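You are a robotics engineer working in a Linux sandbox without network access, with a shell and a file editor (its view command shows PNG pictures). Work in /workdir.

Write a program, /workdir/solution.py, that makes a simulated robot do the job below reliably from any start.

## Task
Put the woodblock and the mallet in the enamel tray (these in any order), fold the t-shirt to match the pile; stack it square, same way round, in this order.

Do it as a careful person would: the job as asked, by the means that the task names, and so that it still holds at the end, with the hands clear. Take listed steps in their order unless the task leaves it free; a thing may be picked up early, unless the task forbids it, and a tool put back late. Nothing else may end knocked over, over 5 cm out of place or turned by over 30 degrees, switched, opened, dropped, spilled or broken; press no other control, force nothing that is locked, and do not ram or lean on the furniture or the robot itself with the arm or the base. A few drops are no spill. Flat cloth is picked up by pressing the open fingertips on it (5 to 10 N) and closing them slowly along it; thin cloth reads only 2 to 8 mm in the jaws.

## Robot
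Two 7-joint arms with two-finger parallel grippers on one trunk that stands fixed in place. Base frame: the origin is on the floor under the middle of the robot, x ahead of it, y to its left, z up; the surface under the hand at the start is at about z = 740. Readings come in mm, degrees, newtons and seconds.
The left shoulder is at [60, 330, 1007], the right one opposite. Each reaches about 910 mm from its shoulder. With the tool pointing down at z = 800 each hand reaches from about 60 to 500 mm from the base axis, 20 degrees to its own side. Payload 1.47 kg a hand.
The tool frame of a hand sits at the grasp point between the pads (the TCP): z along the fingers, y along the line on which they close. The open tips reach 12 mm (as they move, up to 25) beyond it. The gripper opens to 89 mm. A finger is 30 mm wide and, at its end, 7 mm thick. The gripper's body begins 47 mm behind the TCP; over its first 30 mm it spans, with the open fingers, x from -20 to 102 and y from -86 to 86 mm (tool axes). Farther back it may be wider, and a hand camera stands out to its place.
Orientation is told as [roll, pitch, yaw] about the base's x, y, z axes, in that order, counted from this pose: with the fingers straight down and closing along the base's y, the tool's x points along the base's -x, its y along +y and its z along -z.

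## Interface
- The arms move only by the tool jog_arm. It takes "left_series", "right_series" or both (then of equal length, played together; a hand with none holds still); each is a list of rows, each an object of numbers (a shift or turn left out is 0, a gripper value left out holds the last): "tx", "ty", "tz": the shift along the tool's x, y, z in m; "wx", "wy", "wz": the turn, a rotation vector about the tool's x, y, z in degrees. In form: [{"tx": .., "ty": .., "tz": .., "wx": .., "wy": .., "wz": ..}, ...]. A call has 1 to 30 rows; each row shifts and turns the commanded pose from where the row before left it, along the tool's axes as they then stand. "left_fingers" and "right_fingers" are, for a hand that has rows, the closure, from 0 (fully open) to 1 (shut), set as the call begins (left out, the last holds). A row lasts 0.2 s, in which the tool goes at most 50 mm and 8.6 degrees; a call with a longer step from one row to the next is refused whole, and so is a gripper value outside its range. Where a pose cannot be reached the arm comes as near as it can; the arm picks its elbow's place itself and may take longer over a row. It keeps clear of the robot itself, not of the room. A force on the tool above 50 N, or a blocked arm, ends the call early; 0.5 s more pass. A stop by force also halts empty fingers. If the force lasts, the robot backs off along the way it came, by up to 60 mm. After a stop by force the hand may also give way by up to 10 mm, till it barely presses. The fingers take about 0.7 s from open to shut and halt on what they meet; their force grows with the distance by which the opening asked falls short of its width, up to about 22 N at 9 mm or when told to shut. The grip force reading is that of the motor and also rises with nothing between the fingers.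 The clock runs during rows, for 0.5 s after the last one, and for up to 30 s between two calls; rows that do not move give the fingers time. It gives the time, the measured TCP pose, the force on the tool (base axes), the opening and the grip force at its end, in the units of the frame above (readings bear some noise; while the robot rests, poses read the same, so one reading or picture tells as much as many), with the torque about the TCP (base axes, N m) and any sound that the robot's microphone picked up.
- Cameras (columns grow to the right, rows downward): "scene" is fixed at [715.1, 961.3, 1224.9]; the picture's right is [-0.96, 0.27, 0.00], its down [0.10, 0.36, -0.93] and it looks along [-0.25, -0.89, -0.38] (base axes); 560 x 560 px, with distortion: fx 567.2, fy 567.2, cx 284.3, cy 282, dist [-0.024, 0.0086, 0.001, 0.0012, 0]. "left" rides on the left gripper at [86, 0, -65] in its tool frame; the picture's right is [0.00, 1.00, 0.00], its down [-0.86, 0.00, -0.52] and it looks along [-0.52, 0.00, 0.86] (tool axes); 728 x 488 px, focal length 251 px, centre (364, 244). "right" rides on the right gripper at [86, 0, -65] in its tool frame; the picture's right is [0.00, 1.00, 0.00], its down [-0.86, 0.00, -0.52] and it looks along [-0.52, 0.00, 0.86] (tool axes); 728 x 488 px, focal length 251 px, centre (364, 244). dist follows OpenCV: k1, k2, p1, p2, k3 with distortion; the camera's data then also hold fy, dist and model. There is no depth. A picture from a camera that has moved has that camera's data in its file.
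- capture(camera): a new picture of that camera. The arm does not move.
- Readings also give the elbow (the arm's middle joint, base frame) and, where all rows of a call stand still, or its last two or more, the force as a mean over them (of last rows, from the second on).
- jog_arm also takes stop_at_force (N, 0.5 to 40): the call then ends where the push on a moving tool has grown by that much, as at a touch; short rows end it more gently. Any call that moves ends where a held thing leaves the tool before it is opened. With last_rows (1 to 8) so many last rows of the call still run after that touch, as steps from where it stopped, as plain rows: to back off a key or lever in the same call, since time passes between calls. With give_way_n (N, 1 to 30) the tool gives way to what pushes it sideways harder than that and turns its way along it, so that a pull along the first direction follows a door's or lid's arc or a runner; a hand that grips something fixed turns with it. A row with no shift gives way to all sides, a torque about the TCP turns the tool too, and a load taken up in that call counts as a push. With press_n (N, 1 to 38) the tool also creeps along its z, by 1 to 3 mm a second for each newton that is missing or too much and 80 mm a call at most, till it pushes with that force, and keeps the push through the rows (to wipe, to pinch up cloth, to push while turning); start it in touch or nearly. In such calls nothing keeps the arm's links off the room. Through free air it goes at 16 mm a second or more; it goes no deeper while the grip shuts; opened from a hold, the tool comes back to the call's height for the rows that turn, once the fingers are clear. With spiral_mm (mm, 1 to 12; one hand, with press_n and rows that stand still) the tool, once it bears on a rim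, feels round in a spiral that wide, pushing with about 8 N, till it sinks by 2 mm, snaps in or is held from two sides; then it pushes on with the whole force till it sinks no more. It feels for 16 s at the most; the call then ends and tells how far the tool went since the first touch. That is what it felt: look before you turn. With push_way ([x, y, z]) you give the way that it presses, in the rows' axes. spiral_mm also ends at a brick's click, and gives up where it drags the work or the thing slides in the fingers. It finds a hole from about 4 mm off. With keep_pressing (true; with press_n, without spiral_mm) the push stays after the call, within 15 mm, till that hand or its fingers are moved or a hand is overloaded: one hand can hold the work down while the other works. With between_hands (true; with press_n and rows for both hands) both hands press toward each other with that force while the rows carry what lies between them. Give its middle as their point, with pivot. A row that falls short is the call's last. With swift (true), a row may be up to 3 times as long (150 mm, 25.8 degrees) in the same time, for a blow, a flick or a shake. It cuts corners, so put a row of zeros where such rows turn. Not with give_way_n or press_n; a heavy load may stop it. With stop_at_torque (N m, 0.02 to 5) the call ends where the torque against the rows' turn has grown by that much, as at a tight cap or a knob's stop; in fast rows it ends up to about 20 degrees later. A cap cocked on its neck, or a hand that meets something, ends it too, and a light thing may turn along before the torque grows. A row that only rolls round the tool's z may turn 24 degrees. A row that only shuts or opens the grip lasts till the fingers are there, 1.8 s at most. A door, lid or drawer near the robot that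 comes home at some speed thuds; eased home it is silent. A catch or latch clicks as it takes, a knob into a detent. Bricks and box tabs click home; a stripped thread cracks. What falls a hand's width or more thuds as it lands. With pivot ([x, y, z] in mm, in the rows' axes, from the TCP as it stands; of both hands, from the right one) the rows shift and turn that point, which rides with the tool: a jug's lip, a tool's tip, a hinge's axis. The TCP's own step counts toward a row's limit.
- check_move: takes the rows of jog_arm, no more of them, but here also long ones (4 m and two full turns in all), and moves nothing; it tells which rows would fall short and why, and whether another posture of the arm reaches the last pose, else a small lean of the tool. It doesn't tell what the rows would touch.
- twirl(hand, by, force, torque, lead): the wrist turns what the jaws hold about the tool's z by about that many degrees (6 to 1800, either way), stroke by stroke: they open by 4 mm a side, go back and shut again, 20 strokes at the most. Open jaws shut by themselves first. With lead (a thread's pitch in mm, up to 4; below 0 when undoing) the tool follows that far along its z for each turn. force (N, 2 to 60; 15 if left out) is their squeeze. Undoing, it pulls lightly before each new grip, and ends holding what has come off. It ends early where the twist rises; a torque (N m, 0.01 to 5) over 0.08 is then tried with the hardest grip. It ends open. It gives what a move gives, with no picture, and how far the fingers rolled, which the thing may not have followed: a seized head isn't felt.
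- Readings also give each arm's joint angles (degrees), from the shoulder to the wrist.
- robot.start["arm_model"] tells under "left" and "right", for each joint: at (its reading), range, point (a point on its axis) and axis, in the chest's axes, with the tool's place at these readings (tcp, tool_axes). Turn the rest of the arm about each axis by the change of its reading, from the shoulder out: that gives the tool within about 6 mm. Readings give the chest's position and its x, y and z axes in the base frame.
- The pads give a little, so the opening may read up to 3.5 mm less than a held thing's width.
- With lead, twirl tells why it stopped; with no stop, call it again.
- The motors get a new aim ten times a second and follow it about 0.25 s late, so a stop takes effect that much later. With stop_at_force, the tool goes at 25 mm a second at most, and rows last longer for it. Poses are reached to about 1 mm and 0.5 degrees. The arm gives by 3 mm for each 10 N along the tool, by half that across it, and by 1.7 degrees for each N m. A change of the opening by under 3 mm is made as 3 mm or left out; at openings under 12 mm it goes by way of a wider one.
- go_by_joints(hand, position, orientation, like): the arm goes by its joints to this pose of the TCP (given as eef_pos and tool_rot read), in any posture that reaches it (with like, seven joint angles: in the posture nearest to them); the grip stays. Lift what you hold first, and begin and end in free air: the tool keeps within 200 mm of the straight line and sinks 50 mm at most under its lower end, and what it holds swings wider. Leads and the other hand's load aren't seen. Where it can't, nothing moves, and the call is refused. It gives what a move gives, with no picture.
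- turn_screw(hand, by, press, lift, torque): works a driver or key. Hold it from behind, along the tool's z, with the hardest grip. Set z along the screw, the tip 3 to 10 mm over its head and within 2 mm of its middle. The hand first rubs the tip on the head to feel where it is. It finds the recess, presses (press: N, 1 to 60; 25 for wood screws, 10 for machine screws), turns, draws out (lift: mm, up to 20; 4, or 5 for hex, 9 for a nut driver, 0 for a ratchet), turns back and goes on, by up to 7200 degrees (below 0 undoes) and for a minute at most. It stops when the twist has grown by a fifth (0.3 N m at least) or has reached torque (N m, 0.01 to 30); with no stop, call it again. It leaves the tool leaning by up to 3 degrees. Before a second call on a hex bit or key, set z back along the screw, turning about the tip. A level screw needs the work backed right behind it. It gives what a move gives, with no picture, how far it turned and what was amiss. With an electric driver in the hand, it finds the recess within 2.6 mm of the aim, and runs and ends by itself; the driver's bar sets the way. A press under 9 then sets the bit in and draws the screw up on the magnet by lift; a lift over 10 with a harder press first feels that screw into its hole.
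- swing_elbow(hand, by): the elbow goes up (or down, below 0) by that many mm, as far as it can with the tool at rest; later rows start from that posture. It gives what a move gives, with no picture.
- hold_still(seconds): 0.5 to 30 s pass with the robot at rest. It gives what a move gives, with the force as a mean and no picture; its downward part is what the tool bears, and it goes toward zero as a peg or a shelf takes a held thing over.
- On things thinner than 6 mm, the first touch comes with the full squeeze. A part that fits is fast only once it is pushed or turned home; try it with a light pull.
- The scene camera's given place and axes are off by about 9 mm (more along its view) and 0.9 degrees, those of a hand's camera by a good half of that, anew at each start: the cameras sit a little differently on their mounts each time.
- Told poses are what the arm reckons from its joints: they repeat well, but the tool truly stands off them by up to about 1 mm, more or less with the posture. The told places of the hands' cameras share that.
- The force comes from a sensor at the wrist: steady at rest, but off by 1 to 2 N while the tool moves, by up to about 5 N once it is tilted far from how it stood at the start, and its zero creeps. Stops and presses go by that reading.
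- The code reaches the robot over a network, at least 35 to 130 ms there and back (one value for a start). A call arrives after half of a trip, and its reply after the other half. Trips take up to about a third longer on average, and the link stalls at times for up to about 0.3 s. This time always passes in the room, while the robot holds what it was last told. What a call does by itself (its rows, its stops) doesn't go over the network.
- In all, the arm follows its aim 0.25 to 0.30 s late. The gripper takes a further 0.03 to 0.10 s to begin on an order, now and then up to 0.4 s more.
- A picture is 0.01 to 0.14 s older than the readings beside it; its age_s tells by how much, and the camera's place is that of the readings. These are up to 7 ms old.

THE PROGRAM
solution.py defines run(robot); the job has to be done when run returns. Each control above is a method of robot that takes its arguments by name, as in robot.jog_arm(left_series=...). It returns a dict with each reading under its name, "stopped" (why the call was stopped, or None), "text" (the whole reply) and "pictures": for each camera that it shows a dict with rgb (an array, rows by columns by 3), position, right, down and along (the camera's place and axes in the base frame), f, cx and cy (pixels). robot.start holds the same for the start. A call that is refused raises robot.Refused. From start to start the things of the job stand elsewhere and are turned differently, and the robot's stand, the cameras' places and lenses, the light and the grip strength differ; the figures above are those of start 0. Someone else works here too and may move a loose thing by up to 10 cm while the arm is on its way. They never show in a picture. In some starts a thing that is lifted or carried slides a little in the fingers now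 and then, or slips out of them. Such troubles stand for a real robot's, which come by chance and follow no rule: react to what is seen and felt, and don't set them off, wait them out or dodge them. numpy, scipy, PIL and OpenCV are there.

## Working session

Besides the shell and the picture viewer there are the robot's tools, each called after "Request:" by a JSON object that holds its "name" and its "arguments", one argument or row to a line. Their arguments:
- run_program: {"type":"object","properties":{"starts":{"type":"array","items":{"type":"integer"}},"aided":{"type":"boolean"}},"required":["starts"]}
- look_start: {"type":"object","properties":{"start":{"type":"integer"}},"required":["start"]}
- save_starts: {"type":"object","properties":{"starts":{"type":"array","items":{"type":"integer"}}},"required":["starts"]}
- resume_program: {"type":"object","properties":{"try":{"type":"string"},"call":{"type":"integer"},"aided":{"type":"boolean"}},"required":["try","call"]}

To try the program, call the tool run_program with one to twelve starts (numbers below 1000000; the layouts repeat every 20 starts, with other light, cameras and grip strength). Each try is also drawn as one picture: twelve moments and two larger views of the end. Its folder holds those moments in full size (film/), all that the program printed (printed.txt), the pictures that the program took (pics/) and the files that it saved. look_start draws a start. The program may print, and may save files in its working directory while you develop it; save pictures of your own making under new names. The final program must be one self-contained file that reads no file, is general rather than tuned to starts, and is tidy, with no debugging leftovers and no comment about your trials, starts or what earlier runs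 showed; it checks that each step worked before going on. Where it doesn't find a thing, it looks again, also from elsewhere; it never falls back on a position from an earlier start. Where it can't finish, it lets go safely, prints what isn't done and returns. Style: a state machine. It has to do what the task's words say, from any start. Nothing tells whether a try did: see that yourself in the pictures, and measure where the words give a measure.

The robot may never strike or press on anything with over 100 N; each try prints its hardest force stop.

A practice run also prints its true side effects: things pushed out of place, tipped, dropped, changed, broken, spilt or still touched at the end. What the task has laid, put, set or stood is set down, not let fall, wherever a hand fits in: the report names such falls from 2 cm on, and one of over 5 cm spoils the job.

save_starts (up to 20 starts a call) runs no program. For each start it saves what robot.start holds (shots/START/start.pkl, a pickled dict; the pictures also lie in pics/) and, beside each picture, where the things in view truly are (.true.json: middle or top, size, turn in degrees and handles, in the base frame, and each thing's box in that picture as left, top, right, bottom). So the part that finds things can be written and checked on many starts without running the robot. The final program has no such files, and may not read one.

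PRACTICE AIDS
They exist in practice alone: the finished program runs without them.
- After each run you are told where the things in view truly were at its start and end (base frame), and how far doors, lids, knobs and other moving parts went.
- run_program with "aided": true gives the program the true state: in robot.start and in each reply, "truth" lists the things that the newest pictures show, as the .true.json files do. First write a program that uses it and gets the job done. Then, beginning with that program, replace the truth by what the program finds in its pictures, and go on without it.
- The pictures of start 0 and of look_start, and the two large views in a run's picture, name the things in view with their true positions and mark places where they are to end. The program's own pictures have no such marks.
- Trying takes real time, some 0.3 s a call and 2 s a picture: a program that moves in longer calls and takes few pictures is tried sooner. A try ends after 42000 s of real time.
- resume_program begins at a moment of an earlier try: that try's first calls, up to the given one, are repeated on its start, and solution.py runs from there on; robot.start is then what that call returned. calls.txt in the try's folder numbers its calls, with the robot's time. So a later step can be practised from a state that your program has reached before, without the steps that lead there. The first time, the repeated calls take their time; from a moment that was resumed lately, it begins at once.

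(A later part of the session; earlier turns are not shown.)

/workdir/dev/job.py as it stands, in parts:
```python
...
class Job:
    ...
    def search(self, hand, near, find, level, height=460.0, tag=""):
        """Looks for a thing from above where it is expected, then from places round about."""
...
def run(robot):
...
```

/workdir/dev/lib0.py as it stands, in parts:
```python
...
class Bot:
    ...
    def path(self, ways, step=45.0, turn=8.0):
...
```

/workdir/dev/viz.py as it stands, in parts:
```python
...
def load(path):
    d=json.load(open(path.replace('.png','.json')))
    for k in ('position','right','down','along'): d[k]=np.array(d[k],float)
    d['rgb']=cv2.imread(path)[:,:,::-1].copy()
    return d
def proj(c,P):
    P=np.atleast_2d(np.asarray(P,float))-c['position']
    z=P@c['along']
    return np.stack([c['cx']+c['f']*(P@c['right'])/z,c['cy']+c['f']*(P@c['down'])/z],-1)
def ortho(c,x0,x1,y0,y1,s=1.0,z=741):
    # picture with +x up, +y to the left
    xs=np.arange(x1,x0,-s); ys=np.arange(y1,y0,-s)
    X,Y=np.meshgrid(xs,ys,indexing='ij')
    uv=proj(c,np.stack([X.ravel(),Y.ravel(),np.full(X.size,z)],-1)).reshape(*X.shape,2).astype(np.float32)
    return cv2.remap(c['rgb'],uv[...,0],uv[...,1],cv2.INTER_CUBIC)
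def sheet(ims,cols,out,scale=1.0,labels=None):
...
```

```bash
cd /workdir; head -c 2500 runs/005_start26/calls.txt; echo; tail -12 runs/005_start26/calls.txt | cut -c1-300; for s in 23 24 25 28 29; do echo "--- $s"; grep -e SHORT -e STOP -e MISHAP -e "^layout" runs/005_start$s/dev.log | cut -c1-200; done
```

```text
1 2.5 s jog_arm
2 2.6 s capture
3 2.8 s capture
4 7.0 s jog_arm
5 7.2 s capture
6 8.9 s jog_arm
7 9.8 s jog_arm
8 13.7 s jog_arm
9 13.9 s capture
10 14.1 s capture
11 19.8 s jog_arm
12 19.9 s capture
13 20.1 s capture
14 23.3 s jog_arm
15 24.9 s swing_elbow
16 25.1 s capture
17 30.3 s jog_arm
18 30.5 s capture
19 32.3 s jog_arm
20 35.3 s jog_arm
21 36.6 s jog_arm
22 40.4 s jog_arm
23 43.5 s jog_arm
24 44.6 s jog_arm
25 45.9 s jog_arm
26 47.6 s jog_arm
27 47.8 s capture
28 53.1 s jog_arm
29 53.3 s capture
30 55.6 s jog_arm
31 58.7 s jog_arm
32 60.0 s jog_arm
33 64.7 s jog_arm
34 67.7 s jog_arm
35 68.8 s jog_arm
36 70.1 s jog_arm
37 72.9 s jog_arm
38 73.1 s capture
39 77.7 s jog_arm
40 77.8 s capture
41 81.6 s jog_arm
42 83.3 s swing_elbow
43 83.5 s capture
44 83.7 s capture
45 85.1 s jog_arm
46 85.2 s capture
47 86.1 s jog_arm
48 87.0 s jog_arm
49 88.7 s jog_arm
50 88.8 s capture
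51 89.1 s capture
52 90.5 s jog_arm
53 90.7 s capture
54 91.6 s jog_arm
55 92.5 s jog_arm
56 94.2 s jog_arm
57 94.3 s capture
58 94.6 s capture

47 86.1 s jog_arm
48 87.0 s jog_arm
49 88.7 s jog_arm
50 88.8 s capture
51 89.1 s capture
52 90.5 s jog_arm
53 90.7 s capture
54 91.6 s jog_arm
55 92.5 s jog_arm
56 94.2 s jog_arm
57 94.3 s capture
58 94.6 s capture
--- 23
layout 3 {'side': 'taut', 'half': 'C', 'stack': 'two', 'taut': 1}
   STOP left [431 562 764 180   0   0] [431 562 771 180   0   0] 
   STOP left [454 496 741 180   0   0] [454 496 747 180   0   0] 
   STOP left [ 322  129 1089  180   17    0] [ 322  181 1053  205   12    0] 
   STOP right [ 308 -350 1000 -180    0    0] [ 305 -257  988 -207    0    0] 
   STOP left [ 308  550 1000  180    0    0] [ 317  455 1015  186    3    0] 
   STOP right [ 408 -288 1029 -180   17    0] [ 376 -284 1020 -187   12    0] 
   STOP left [475 288 930 270   0   0] [ 376  124 1087  182   17    0] 
   STOP right [475 -52 930 -90   0   0] [ 312 -345  999 -178    0    0] 
   STOP left [ 312 -249  964  281    6  -29] [339 -52 964 275   3 -29] 
   STOP right [ 338 -381  964  -79    0    0] [ 355 -180  962  -84    0    0] 
MISHAP a move with the cloth fell short
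   SHORT right [378 -70 962 -84   0   0] [ 369 -121  959  -85    0    7] 
--- 24
layout 4 {'side': 'single', 'half': 'H', 'stack': 'two', 'taut': 1}
   STOP left [427 361 764 198   0   0] [427 361 770 198   0   0] 
   STOP left [469 306 741 198   0   0] [469 306 748 198   0   0] 
   SHORT right [ 769 -179  887  -90    2    0] [ 767 -179  862  -90    2    1] 
   STOP left [ 542 -400  794  267   37  -88] [ 529 -400  814  268   27  -72] 
   STOP right [ 535 -534  794  -93    0    0] [ 523 -532  802  -93    0    0] 
MISHAP a move with the cloth fell short
--- 25
layout 5 {'side': 'taut', 'half': 'H', 'stack': 'fold', 'diag': 45, 'hw': 36, 'taut': 1}
   STOP left [329 514 764 168   0   0] [329 514 770 168   0   0] 
   STOP left [337 445 741 168   0   0] [339 445 749 168   0   0] 
--- 28
layout 8 {'side': 'single', 'half': 'C', 'stack': 'two', 'diag': 45, 'hw': 36}
   STOP left [374 374 764 178   0   0] [374 375 771 178   0   0] 
   STOP left [395 308 741 178   0   0] [395 307 748 178   0   0] 
   STOP left [645  99 860 180   0   0] [441 299 928 180  -1   0] 
   STOP right [ 252 -452 1000 -180    0    0] [ 332 -281 1049 -179    9    0] 
MISHAP out of reach
--- 29
layout 9 {'side': 'taut', 'half': 'H', 'stack': 'two', 'diag': 45, 'hw': 36, 'taut': 1}
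   STOP left [446 463 764 166   0   0] [446 463 776 166   0   0] 
   STOP left [495 383 741 166   0   0] [494 383 747 166   0   0] 
   STOP left [ 488   56 1089  180   17    0] [362 178 929 216   4   0] 
   STOP right [ 354 -394 1000 -180    0    0] [ 341 -155  909 -216    1    0] 
   STOP left [ 578   56 1089  180   17    0] [445 134 995 201   9   0] 
   STOP right [ 354 -394 1000 -180    0    0] [ 353 -262  946 -201    1    0] 
   STOP left [ 398   56 1089  180   17    0] [ 405   67 1076  183   16    0] 
   STOP right [ 354 -394 1000 -180    0    0] [ 353 -375  992 -183    0    0] 
   SHORT left [ 584 -144 1089  180   17    0] [ 585 -123 1087  180   17    0] 
MISHAP a thing is nowhere to be seen
   STOP left [ 488   56 1089  180   17    0] [393 142 973 206   7   0] 
   STOP right [ 354 -394 1000 -180    0    0] [ 348 -221  934 -206    0    0] 
   STOP left [ 578   56 1089  180   17    0] [ 557   68 1075  183   15    0] 
   STOP right [ 354 -394 1000 -180    0    0] [ 351 -374  986 -182   -1   -1] 
   STOP left [ 472   42 1089  180   17    0] [ 490   79 1071  180   15    0] 
   STOP right [ 354 -394 1000 -180    0    0] [ 386 -339  988 -181    0    0] 
   STOP left [ 487   27 1089  180   17    0] [ 452  161 1065  180   12    0] 
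   STOP right [ 354 -394 1000 -180    0    0] [ 370 -281  970 -182    0    0] 
   STOP left [ 584   35 1089  180   17    0] [ 583   66 1066  195   14    0] 
   STOP right [ 354 -394 1000 -180    0    0] [ 396 -346  992 -197    0    0] 
   STOP left [ 354  506 1000  180    0    0] [ 385  467 1006  181    1    0] 
   STOP right [ 412 -435 1029 -180   17    0] [ 400 -428 1025 -182   15    0] 
   STOP left [ 315 -371  991  271    1  -30] [ 353 -322  993  268    0  -30] 
   STOP right [ 318 -505  991  -89    0    0] [ 349 -451  989  -92    0    0] 
MISHAP a move with the cloth fell short
   STOP left [ 424 -114  993  268    0    0] [ 425 -116  993  268    0    0] 
   SHORT right [ 424 -114  989  -92    0    0] [ 409 -187  986  -93    0    6] 
```

View /workdir/runs/005_start21/film.png

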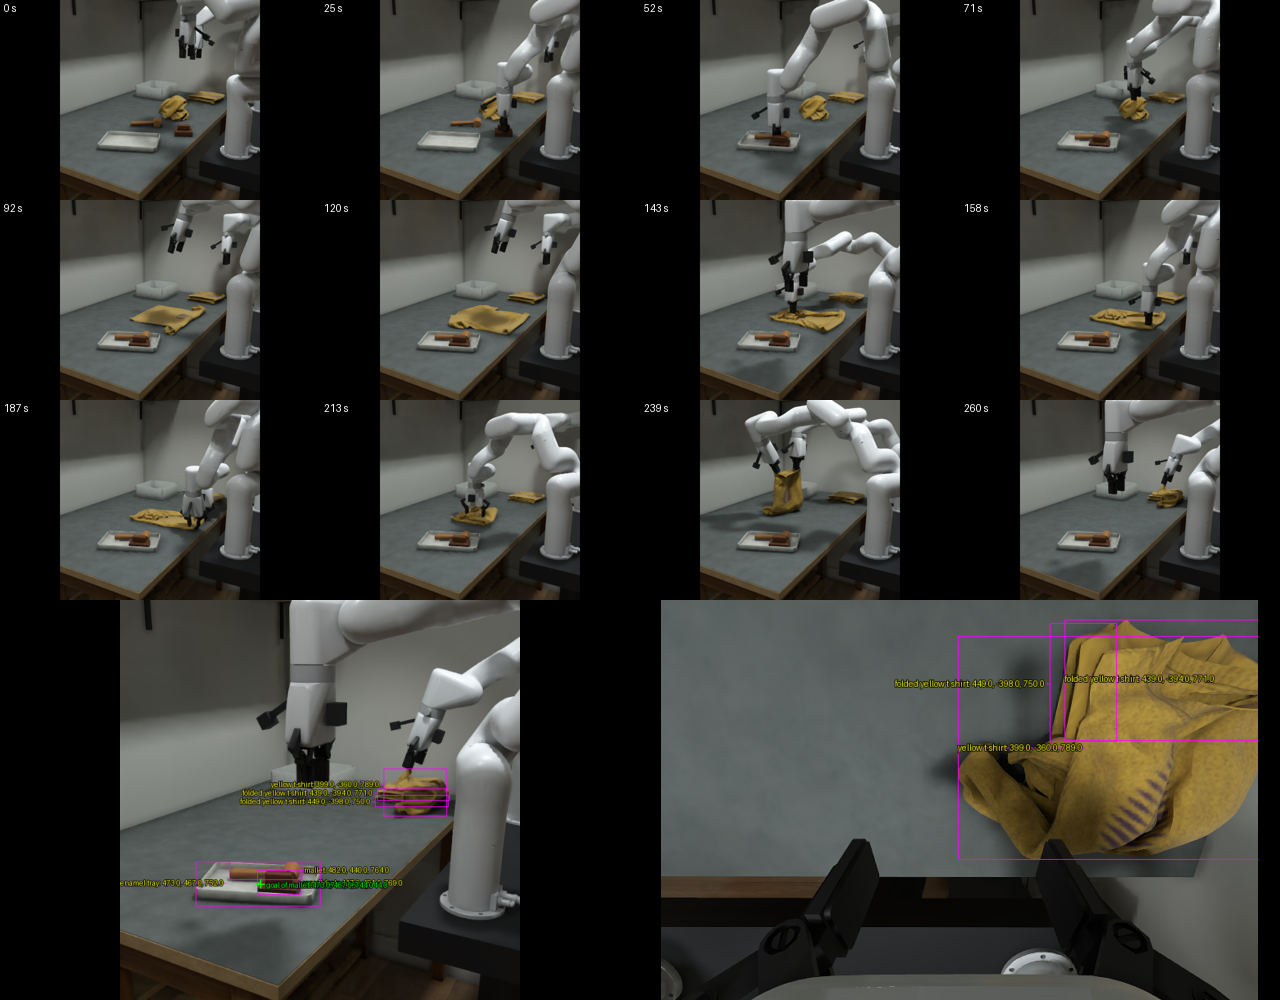

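```bash
cd /workdir; cat > dev/seq.py <<'EOF'
"""seq.py RUN [first_call] [last_call]: sheet of flattened hand pictures and scene crops."""
import sys,glob,re,numpy as np,cv2
sys.path.insert(0,'/workdir/dev')
from viz import *
def tiles(run,first=0,last=9999,kinds='hs',size=300,span=600):
    ims=[];labs=[];cen=None
    fs=sorted(glob.glob(f'/workdir/runs/{run}/pics/*.png'))
    for f in fs:
        n,cam=re.search(r'(\d+)_(\w+)\.png',f).groups(); n=int(n)
        if n<first or n>last: continue
        c=load(f)
        if cam=='scene':
            if 's' not in kinds or cen is None: continue
            u,v=proj(c,[*cen,820])[0].astype(int); u=np.clip(u,130,430); v=np.clip(v,130,430)
            ims.append(cv2.resize(c['rgb'][v-130:v+130,u-130:u+130],(size,size),interpolation=cv2.INTER_CUBIC)); labs.append(f'{run[-2:]}:{n} scene')
        else:
            cen=c['position'][:2]
            if 'h' not in kinds: continue
            im=ortho(c,cen[0]-span/2,cen[0]+span/2,cen[1]-span/2,cen[1]+span/2,span/size,750)
            im=np.clip(im*(200/np.percentile(im,99)),0,255).astype(np.uint8)
            ims.append(im); labs.append(f'{run[-2:]}:{n} {cam[0]} {cen[0]:.0f},{cen[1]:.0f}')
    return ims,labs
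if __name__=='__main__':
    a=sys.argv
    ims,labs=tiles(a[1],int(a[2]) if len(a)>2 else 0,int(a[3]) if len(a)>3 else 9999,a[4] if len(a)>4 else 'hs')
    sheet(ims,6 if len(ims)>15 else 5,'/tmp/seq.png',labels=labs); print(len(ims))
EOF
python3 dev/seq.py 005_start21 44
```

```text
32
```

View /tmp/seq.png

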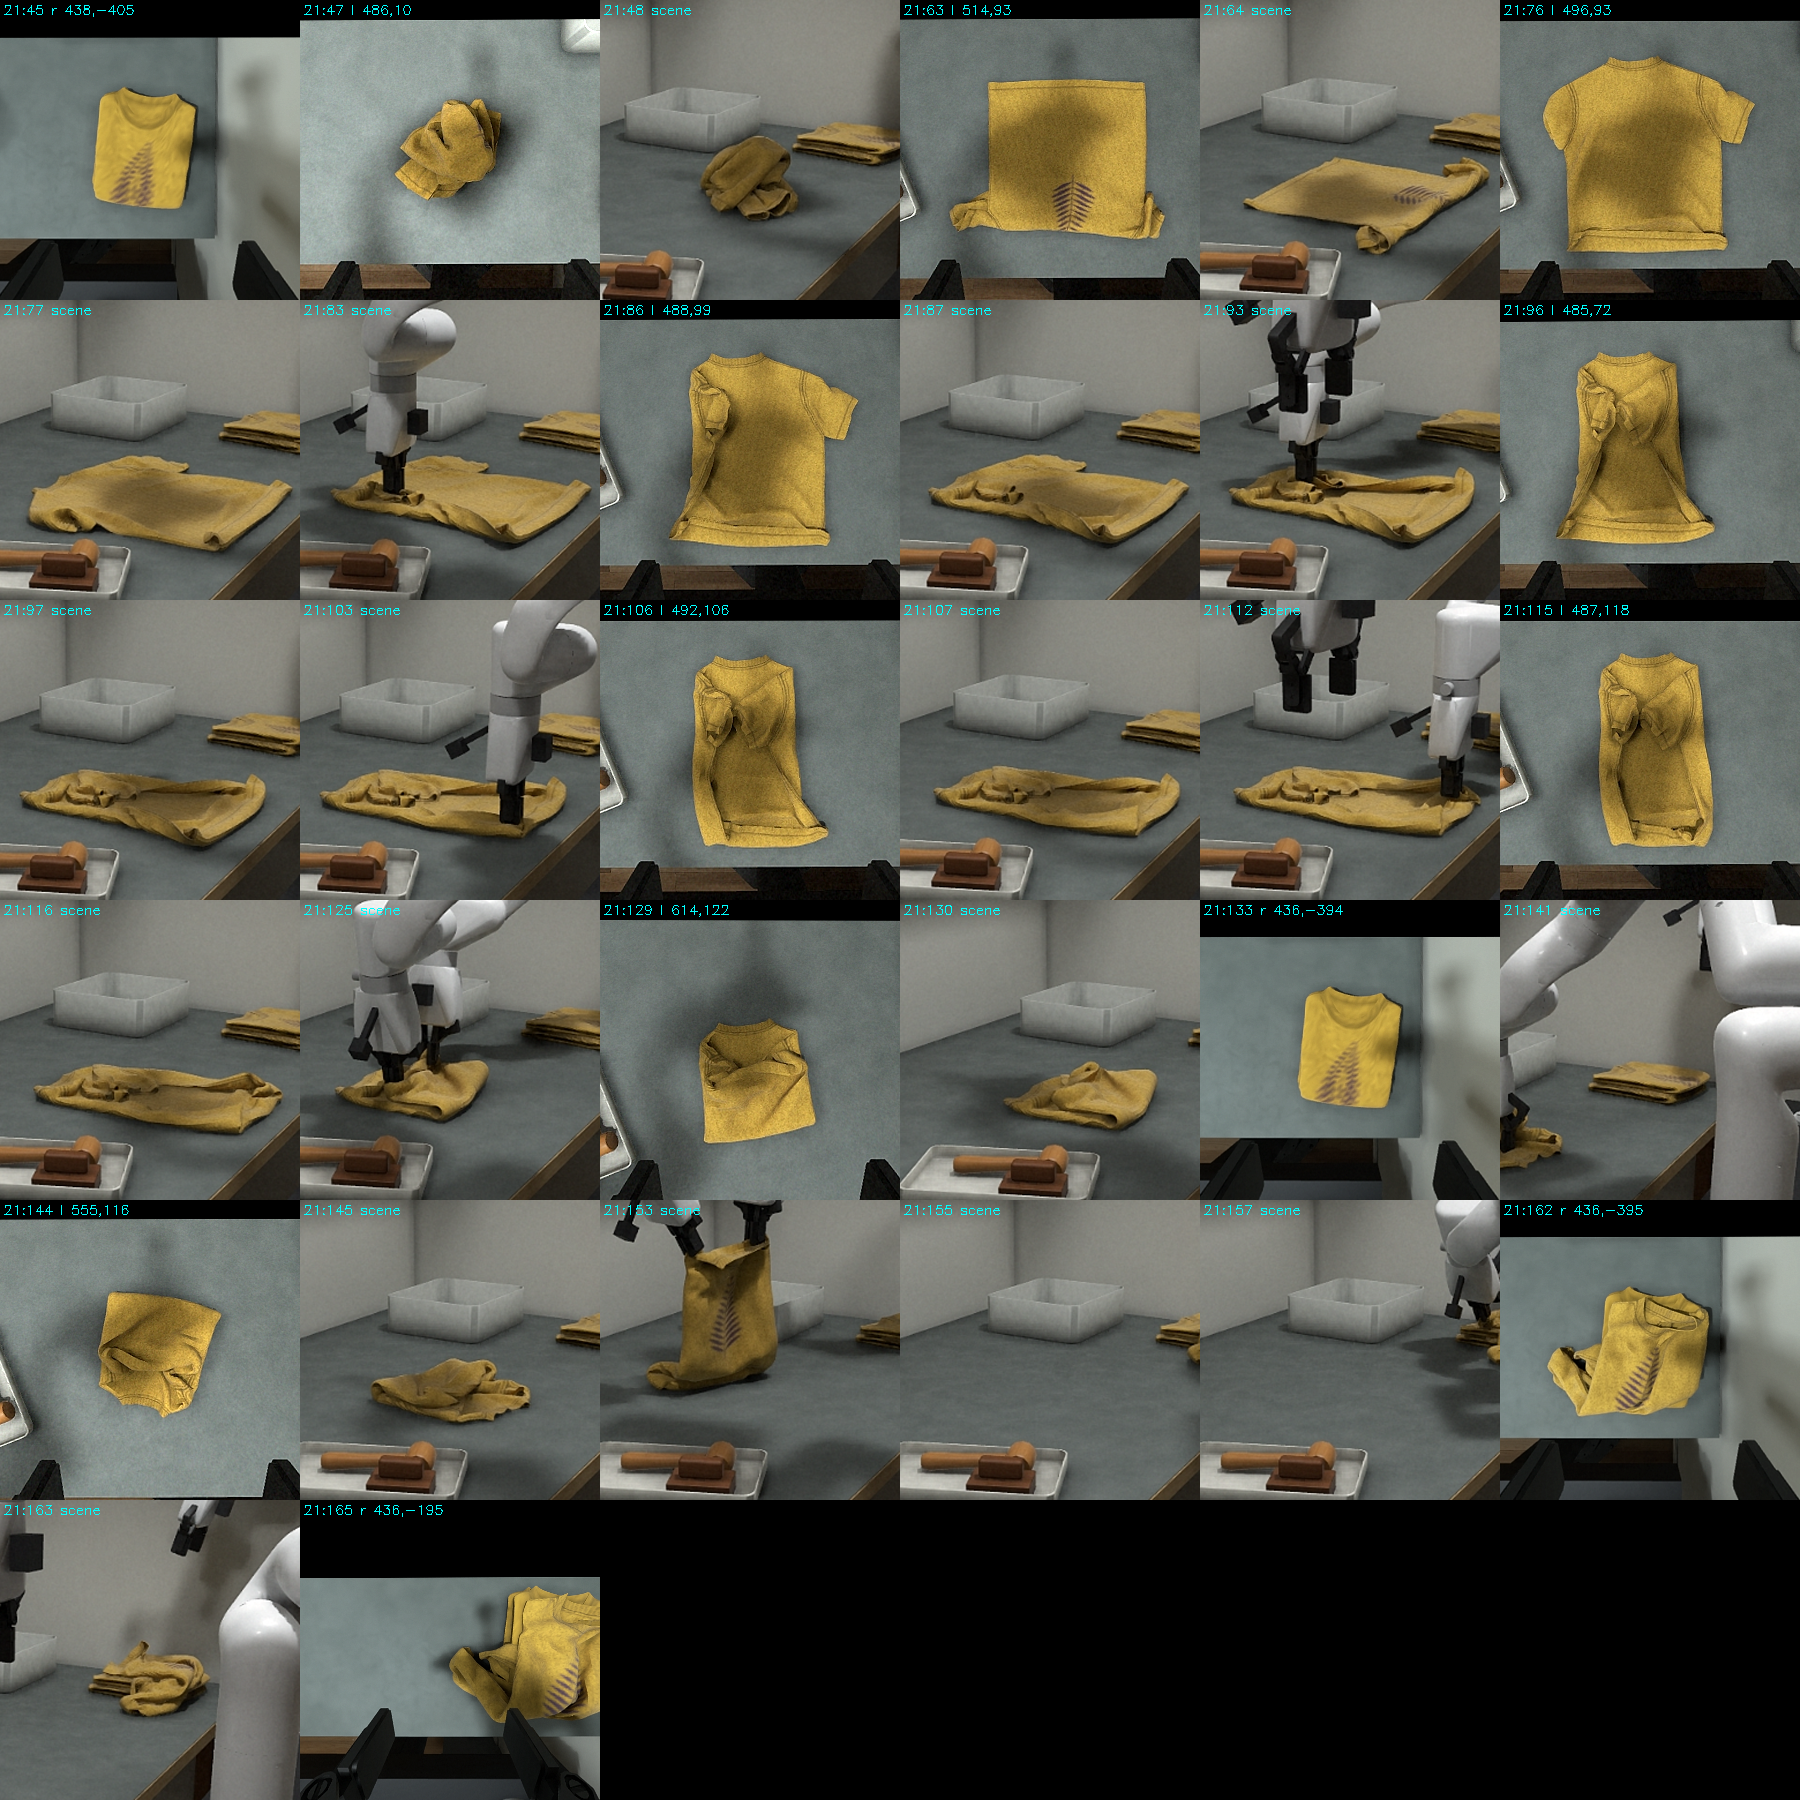

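```bash
cd /workdir; python3 dev/seq.py 005_start24 50; cat runs/005_start24/dev.log | sed -n '/== lay_by_hem/,$p' | cut -c1-200 | sed 's/{.corners.*//' | grep -v elbow
```

```text
23
== lay_by_hem
[  834|104.5] down      l:[663,144,741,91,0,0] F[0,1,5] w45.5 e[297,1173] r:[667,-135,741,-89,0,0] F[1,1,3] w45.2 e[-334,1151]
[  893|106.4] pinch     l:[664,144,742,91,0,0] F[0,0,5] w4.1 e[296,1173] r:[667,-135,742,-89,0,0] F[0,1,4] w3.5 e[-334,1151]
[  999|111.0] lift2     l:[364,113,1235,90,0,0] F[0,0,0] w3.5 e[307,1304] r:[363,-170,1237,-90,0,0] F[0,0,0] w3.5 e[-264,1295]
[ 1017|111.9] stretch   l:[363,125,1235,90,0,0] F[0,-3,0] w3.5 e[308,1304] r:[363,-182,1236,-90,0,0] F[0,3,0] w3.5 e[-264,1294]
[ 1103|116.0] lay2      l:[739,124,758,90,6,-2] F[0,-2,0] w3.5 e[286,1123] r:[739,-178,759,-90,2,1] F[0,2,0] w3.5 e[-338,1106]
   SHORT right [ 769 -179  887  -90    2    0] [ 767 -179  862  -90    2    1] 
[ 1132|118.7] release   l:[768,125,888,91,6,-2] F[0,0,0] w39.7 e[247,1060] r:[767,-179,862,-90,2,1] F[0,0,0] w39.7 e[-276,1069]
== inspect
   truth inspect own [[768, 140, 745], [773, -178, 750], [472, -180, 746], [483, 129, 745], [357, -27, 742]] top 766.0 open 0.9 c [554.0, -23.0, 745.0] 
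   shirt area 134376 print 0 (array([768., -19.]), -178, 315, 422)
== fold_sides
[ 1170|129.4] down      l:[494,171,743,181,0,0] F[-2,-1,9] w34.5 e[331,1263] r:[355,-478,1000,-180,0,0] F[0,0,0] w88.7 e[-320,1286]
[ 1202|130.9] pinch     l:[494,171,744,181,0,0] F[1,-1,6] w2.9 e[331,1263] r:[355,-478,1000,-180,0,0] F[0,0,0] w88.7 e[-320,1286]
[ 1238|132.7] sleeve    l:[497,1,762,181,0,0] F[0,0,0] w2.9 e[274,1228] r:[355,-478,1000,-180,0,0] F[0,0,0] w88.7 e[-320,1286]
[ 1278|135.9] release   l:[498,-29,891,182,0,0] F[0,0,0] w33.6 e[272,1255] r:[355,-478,1000,-180,0,0] F[0,0,0] w88.7 e[-320,1286]
   truth sleeve own [[745, 128, 764], [773, -178, 750], [472, -180, 746], [490, 36, 752], [359, -23, 742]] top 774.0 open 0.76 c [555.0, -40.0, 746.0] 
   frame [764. -26.] 179.6 L 414 collar [350. -23.] edges [[157, -155], [156, -118], [156, -114], [156, -108], [159, -105], [209, -103], [195, -105], [178, -104]]
[ 1315|145.5] down      l:[352,422,1000,180,0,0] F[0,0,0] w33.6 e[291,1279] r:[486,-220,742,-180,0,0] F[-1,2,9] w35.1 e[-326,1274]
[ 1346|147.0] pinch     l:[352,422,1000,180,0,0] F[0,0,0] w33.6 e[291,1279] r:[487,-221,743,-180,0,0] F[0,1,7] w2.9 e[-326,1274]
[ 1395|149.6] sleeve    l:[353,421,1000,180,0,0] F[0,0,0] w33.6 e[291,1279] r:[487,-48,767,-180,0,0] F[0,0,0] w2.9 e[-279,1254]
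[ 1433|153.0] release   l:[353,421,1000,180,0,0] F[0,0,0] w33.6 e[291,1279] r:[486,-17,896,-180,0,0] F[0,0,0] w33.6 e[-283,1278]
   truth sleeve own [[739, 128, 755], [723, -162, 742], [481, -81, 760], [488, 24, 752], [359, -38, 742]] top 772.0 open 0.6 c [554.0, -26.0, 747.0] 
   frame [751. -17.] -177.0 L 400 collar [352. -38.] edges [[143, -133], [116, -110], [112, -105], [106, -103], [97, -102], [94, -100], [94, -103], [89, -103]]
[ 1462|160.6] down      l:[733,108,745,183,1,0] F[-1,0,8] w29.9 e[262,1086] r:[354,-478,999,-180,0,0] F[0,0,0] w88.7 e[-322,1286]
[ 1613|166.8] pinch     l:[733,107,744,183,1,0] F[0,-1,5] w3.2 e[261,1085] r:[354,-478,999,-180,0,0] F[0,0,0] w88.7 e[-322,1286]
[ 1649|168.7] corner    l:[735,69,756,183,7,-3] F[0,0,0] w2.0 e[257,1115] r:[354,-478,999,-180,0,0] F[0,0,0] w88.7 e[-322,1286]
[ 1686|171.3] release   l:[737,39,887,183,8,-3] F[0,0,0] w29.9 e[236,1125] r:[354,-478,999,-180,0,0] F[0,0,0] w88.7 e[-322,1286]
   truth corner own [[753, 76, 765], [729, -158, 742], [482, -81, 760], [491, 26, 753], [359, -38, 742]] top 772.0 open 0.59 c [556.0, -25.0, 747.0] 
   frame [752.  12.] -172.7 L 404 collar [351. -39.] edges [[164, -84], [140, -88], [128, -88], [122, -88], [111, -89], [105, -92], [101, -97], [93, -101]]
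[ 1717|181.1] down      l:[351,422,1001,180,0,0] F[0,0,0] w29.9 e[292,1279] r:[741,-139,745,-172,0,0] F[-1,1,7] w30.4 e[-278,1083]
[ 1751|182.9] pinch     l:[351,422,1001,180,0,0] F[0,0,0] w29.9 e[292,1279] r:[741,-139,745,-172,0,0] F[0,1,6] w4.1 e[-278,1083]
[ 1801|185.6] corner    l:[352,422,1001,180,0,0] F[0,0,0] w29.9 e[292,1279] r:[731,-55,755,-173,9,4] F[0,0,1] w4.1 e[-264,1120]
[ 1845|188.1] release   l:[352,422,1001,180,0,0] F[0,0,0] w29.9 e[292,1279] r:[726,-26,884,-173,9,4] F[-1,0,1] w29.9 e[-247,1146]
   truth corner own [[755, 78, 765], [718, -30, 773], [486, -83, 760], [491, 26, 753], [360, -39, 742]] top 776.0 open 0.54 c [558.0, -19.0, 748.0] 
   frame [774.  14.] -172.9 L 425 collar [352. -38.] edges [[82, -84], [85, -86], [92, -88], [102, -86], [110, -88], [110, -89], [105, -93], [98, -97]]
== fold_half
[ 1895|198.2] down      l:[755,77,749,277,9,-12] F[0,0,2] w36.0 e[285,1109] r:[773,-51,751,-263,14,16] F[0,0,4] w35.7 e[-270,1103]
[ 1915|199.1] down      l:[756,77,748,277,9,-13] F[-1,0,5] w36.5 e[285,1108] r:[773,-51,751,-263,14,16] F[-1,0,4] w36.0 e[-270,1102]
[ 2005|201.7] pinch     l:[756,77,748,277,9,-13] F[0,0,4] w4.3 e[285,1108] r:[772,-51,747,-263,14,16] F[0,0,1] w1.7 e[-271,1102]
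[ 2121|205.1] half      l:[421,31,773,277,1,-10] F[0,0,0] w4.1 e[289,1280] r:[438,-96,772,-263,-1,10] F[0,0,0] w1.7 e[-301,1285]
[ 2178|207.7] release   l:[391,28,903,277,1,-10] F[0,0,0] w40.0 e[302,1303] r:[409,-100,901,-263,-1,10] F[0,0,0] w39.7 e[-309,1304]
   truth half own [[375, 17, 750], [446, -55, 764], [501, -82, 755], [505, 26, 751], [376, -41, 742]] top 800.0 open 0.3 c [497.0, -28.0, 754.0] 
   packet [485. -28.] 180 236x202 fill 0.85
== stack
   truth pile own [[375, 17, 750], [446, -55, 764], [501, -82, 755], [505, 26, 751], [376, -41, 742]] top 800.0 open 0.3 c [497.0, -28.0, 754.0] 
   pile [ 488. -464.] -3 213x179 [[489.0, -463.0, 771.0], -94.0]
[ 2238|224.4] down      l:[407,38,751,270,0,-30] F[-1,0,3] w45.2 e[282,1279] r:[408,-96,743,-90,0,0] F[0,0,5] w45.5 e[-261,1282]
[ 2289|225.9] pinch     l:[407,37,751,270,0,-30] F[-1,0,5] w5.5 e[282,1279] r:[410,-95,745,-90,0,0] F[1,1,6] w6.1 e[-262,1282]
[ 2354|227.9] lift3     l:[550,39,995,270,0,-30] F[0,0,0] w4.9 e[303,1289] r:[551,-96,993,-90,0,0] F[0,0,-1] w3.5 e[-273,1280]
[ 2464|232.3] over      l:[340,-390,994,267,-1,-30] F[0,0,0] w4.9 e[129,1192] r:[333,-523,994,-93,0,0] F[0,0,0] w3.5 e[-388,1268]
   STOP left [ 542 -400  794  267   37  -88] [ 529 -400  814  268   27  -72] 
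   STOP right [ 535 -534  794  -93    0    0] [ 523 -532  802  -93    0    0] 
[ 2723|236.9] stack     l:[529,-401,817,268,27,-72] F[0,-2,6] w4.3 e[111,1060] r:[523,-532,802,-93,0,0] F[0,0,0] w3.5 e[-318,1260]
MISHAP a move with the cloth fell short
[ 2723|236.9] mishap    l:[529,-401,817,268,27,-72] F[0,-2,6] w4.3 e[111,1060] r:[523,-532,802,-93,0,0] F[0,0,0] w3.5 e[-318,1260]
```

View /tmp/seq.png

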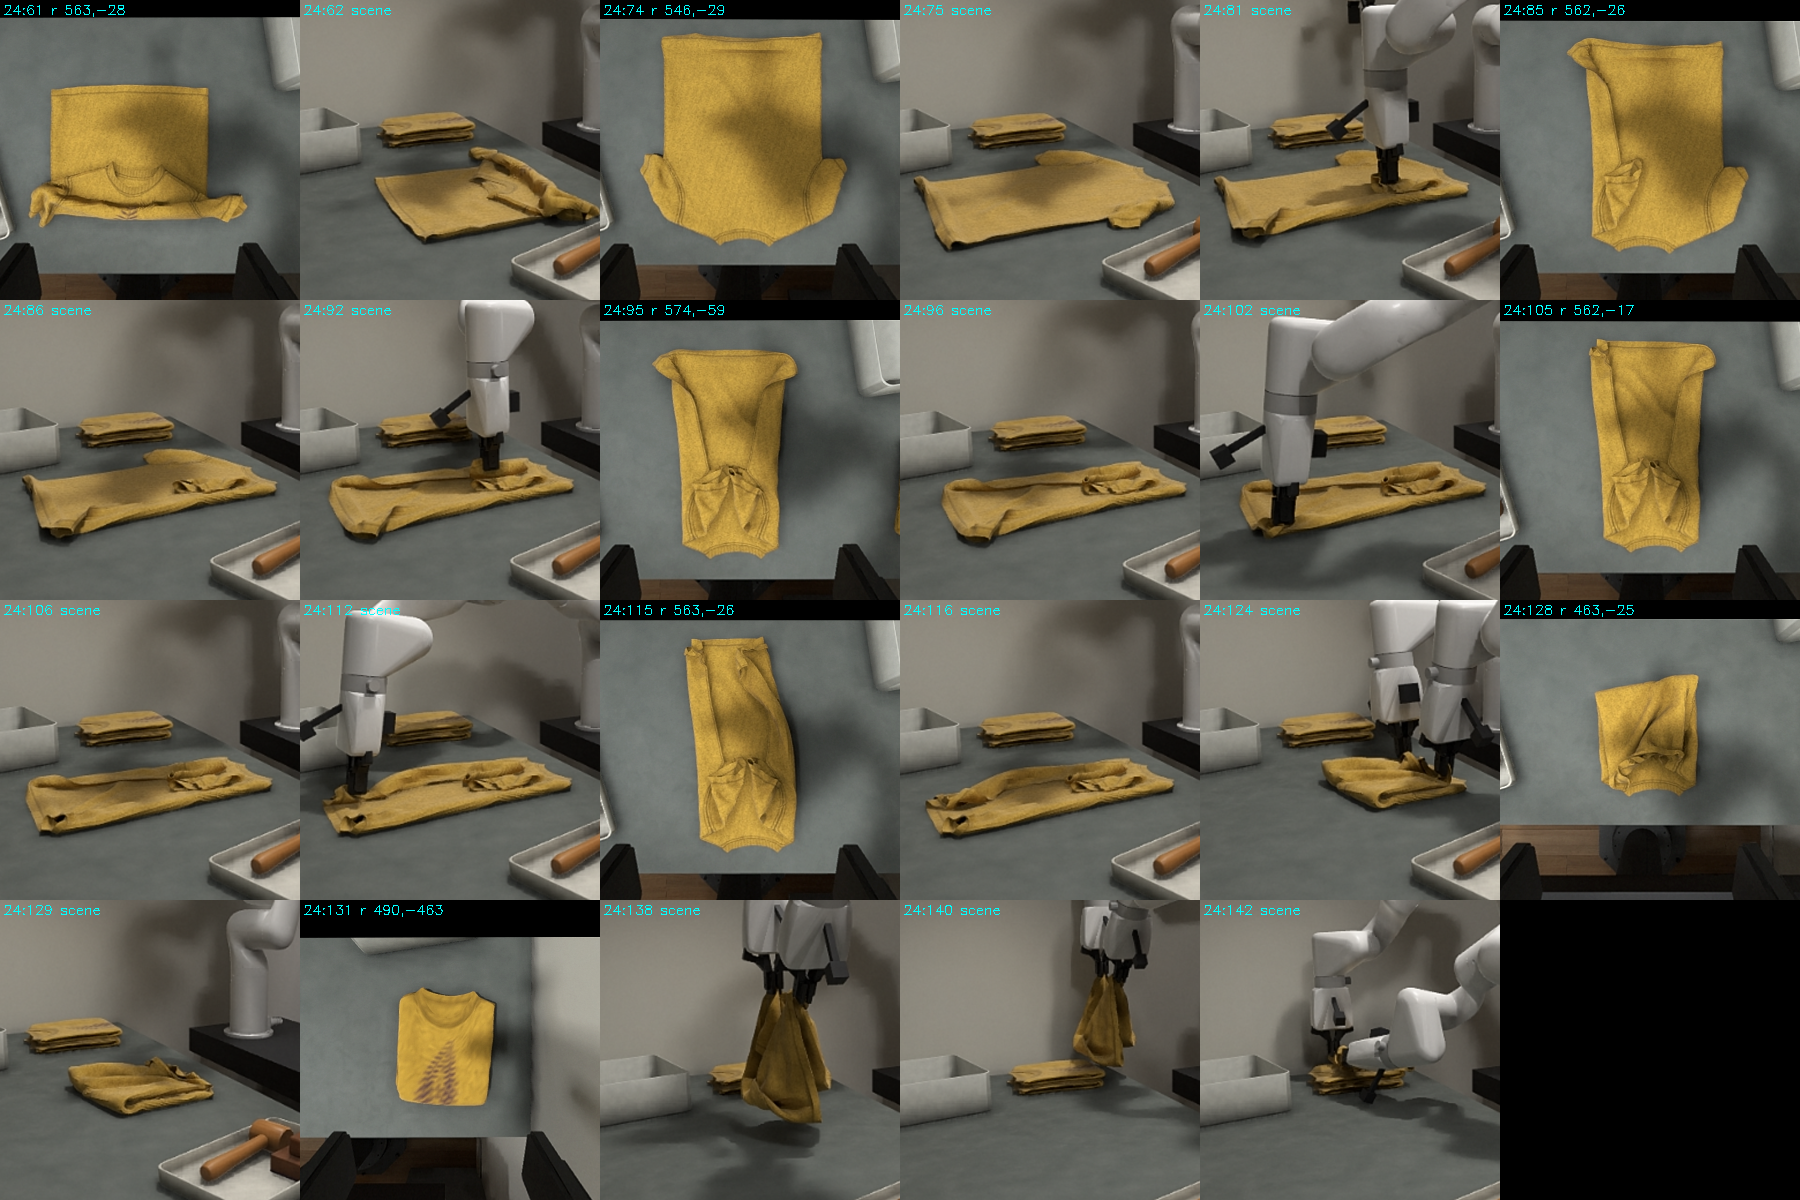

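```bash
cd /workdir; python3 dev/seq.py 005_start25 50; cp /tmp/seq.png /tmp/seq25.png;  python3 dev/seq.py 005_start23 50; cp /tmp/seq.png /tmp/seq23.png; cat runs/005_start25/dev.log | sed -n '/== lay_by_hem/,$p' | cut -c1-200 | sed 's/{.corners.*//' | grep -v -e elbow -e down -e release
```

```text
25
24
== lay_by_hem
[ 1042|113.1] pinch     l:[571,278,742,132,0,0] F[0,-1,6] w4.1 e[235,1235] r:[556,-11,742,-137,0,0] F[-1,2,4] w3.1 e[-260,1199]
[ 1129|117.3] lift2     l:[265,246,1235,135,0,0] F[0,-2,0] w3.7 e[434,1276] r:[262,-46,1234,-135,0,0] F[0,1,0] w3.1 e[-308,1300]
[ 1145|118.2] stretch   l:[265,252,1234,135,-1,0] F[0,-2,0] w3.7 e[436,1274] r:[262,-52,1234,-135,0,0] F[0,2,0] w3.1 e[-310,1300]
[ 1219|122.2] lay2      l:[637,252,755,135,0,0] F[0,-2,-1] w3.7 e[221,1200] r:[639,-51,760,-135,0,0] F[0,2,0] w3.1 e[-269,1168]
== inspect
   truth inspect own [[655, 263, 742], [664, -48, 742], [367, -56, 747], [361, 254, 747], [245, 91, 742]] top 768.0 open 0.92 c [442.0, 98.0, 744.0] 
   shirt area 140920 print 0 (array([663., 106.]), -177, 303, 430)
== fold_sides
[ 1329|138.0] pinch     l:[377,296,743,182,0,0] F[0,1,12] w3.1 e[336,1302] r:[373,-91,743,-178,1,0] F[1,-1,12] w3.7 e[-318,1283]
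[ 1351|138.8] spread    l:[362,285,760,182,0,0] F[0,0,0] w3.1 e[362,1303] r:[377,-93,761,-178,0,0] F[0,0,-1] w3.7 e[-316,1289]
[ 1371|139.7] stretch   l:[362,297,761,182,0,0] F[0,-2,0] w3.1 e[365,1302] r:[378,-106,761,-178,0,0] F[0,2,0] w3.7 e[-316,1292]
   taut 189 194 {'left': [-1.0, 280.0, 183.0], 'right': [1.0, 299.0, 172.0]}
[ 1422|141.9] sleeve    l:[369,97,758,182,-1,0] F[0,0,-1] w3.1 e[272,1293] r:[377,-99,762,-178,0,14] F[0,0,0] w3.7 e[-329,1294]
[ 1583|149.9] sleeve    l:[357,424,928,182,0,0] F[0,0,0] w34.3 e[455,1247] r:[370,94,766,-178,1,0] F[0,0,0] w3.7 e[-254,1228]
   truth sleeves own [[643, 210, 757], [659, 33, 759], [373, 75, 762], [364, 132, 770], [254, 74, 742]] top 788.0 open 0.53 c [436.0, 101.0, 750.0] 
   frame [655. 118.] -173.7 L 413 collar [245.  73.] edges [[120, -118], [113, -111], [105, -108], [98, -101], [91, -97], [81, -86], [78, -103], [77, -113]]
[ 1701|163.4] pinch     l:[625,224,743,186,0,0] F[0,-1,7] w4.1 e[239,1210] r:[253,-350,1000,-180,0,0] F[0,0,0] w33.7 e[-289,1199]
[ 1749|166.0] corner    l:[625,216,752,186,0,0] F[0,0,0] w4.1 e[238,1212] r:[253,-350,1000,-180,0,0] F[0,0,0] w33.7 e[-289,1199]
   truth corner own [[649, 201, 750], [665, 45, 759], [377, 76, 762], [367, 133, 770], [258, 72, 742]] top 788.0 open 0.53 c [440.0, 105.0, 750.0] 
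   frame [659. 163.] -167.6 L 421 collar [248.  72.] edges [[154, -75], [143, -79], [134, -82], [123, -81], [113, -80], [98, -75], [89, -95], [86, -106]]
[ 1848|180.4] pinch     l:[254,547,999,180,0,0] F[0,0,0] w88.7 e[263,1269] r:[655,18,744,-168,1,0] F[0,0,5] w4.1 e[-226,1113]
[ 1895|182.4] corner    l:[254,547,999,180,0,0] F[1,0,0] w88.7 e[263,1269] r:[639,88,757,-168,5,3] F[0,0,0] w3.7 e[-201,1116]
   truth corner own [[655, 200, 751], [653, 101, 746], [380, 75, 762], [370, 132, 770], [261, 72, 742]] top 786.0 open 0.5 c [443.0, 106.0, 750.0] 
   frame [661. 142.] -170.3 L 417 collar [250.  71.] edges [[91, -92], [95, -95], [96, -95], [99, -91], [98, -89], [90, -85], [84, -99], [80, -110]]
== fold_half
[ 2056|201.4] pinch     l:[641,203,746,280,2,-10] F[-1,0,8] w3.1 e[312,1212] r:[662,78,746,-260,4,13] F[0,0,3] w2.4 e[-239,1106]
[ 2155|204.8] half      l:[322,161,771,280,1,-10] F[0,0,0] w3.1 e[320,1304] r:[344,36,772,-260,-1,10] F[0,0,0] w2.4 e[-284,1277]
   truth half own [[281, 164, 755], [316, 59, 772], [391, 78, 756], [374, 131, 768], [274, 73, 742]] top 793.0 open 0.26 c [384.0, 103.0, 757.0] 
   packet [375. 105.] -176 226x195 fill 0.84
== stack
   truth pile own [[281, 164, 755], [316, 59, 772], [391, 78, 756], [374, 131, 768], [274, 73, 742]] top 793.0 open 0.26 c [384.0, 103.0, 757.0] 
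   pile [ 362. -360.] 4 221x186 [[364.0, -358.0, 771.0], -87.0]
[ 2494|231.6] pinch     l:[254,548,999,180,0,0] F[0,0,0] w88.7 e[289,1265] r:[470,114,744,-85,0,0] F[-1,0,5] w5.1 e[-171,1198]
[ 2591|233.8] lift3     l:[254,548,999,180,0,0] F[0,0,0] w88.7 e[289,1265] r:[317,100,1006,-85,1,0] F[0,0,-1] w5.1 e[-268,1295]
[ 2732|237.3] over      l:[254,548,999,180,0,0] F[0,0,0] w88.7 e[289,1265] r:[508,-349,1007,-86,0,0] F[0,0,-1] w5.1 e[-345,1304]
[ 2874|240.2] stack     l:[254,548,999,180,0,0] F[0,0,0] w88.7 e[289,1265] r:[296,-365,794,-86,0,0] F[1,0,0] w5.1 e[-379,1273]
   truth end own [[414, -346, 783], [446, -401, 783], [429, -391, 791], [435, -314, 783], [492, -348, 765]] top 828.0 open 0.26 c [397.0, -359.0, 799.0] 
```

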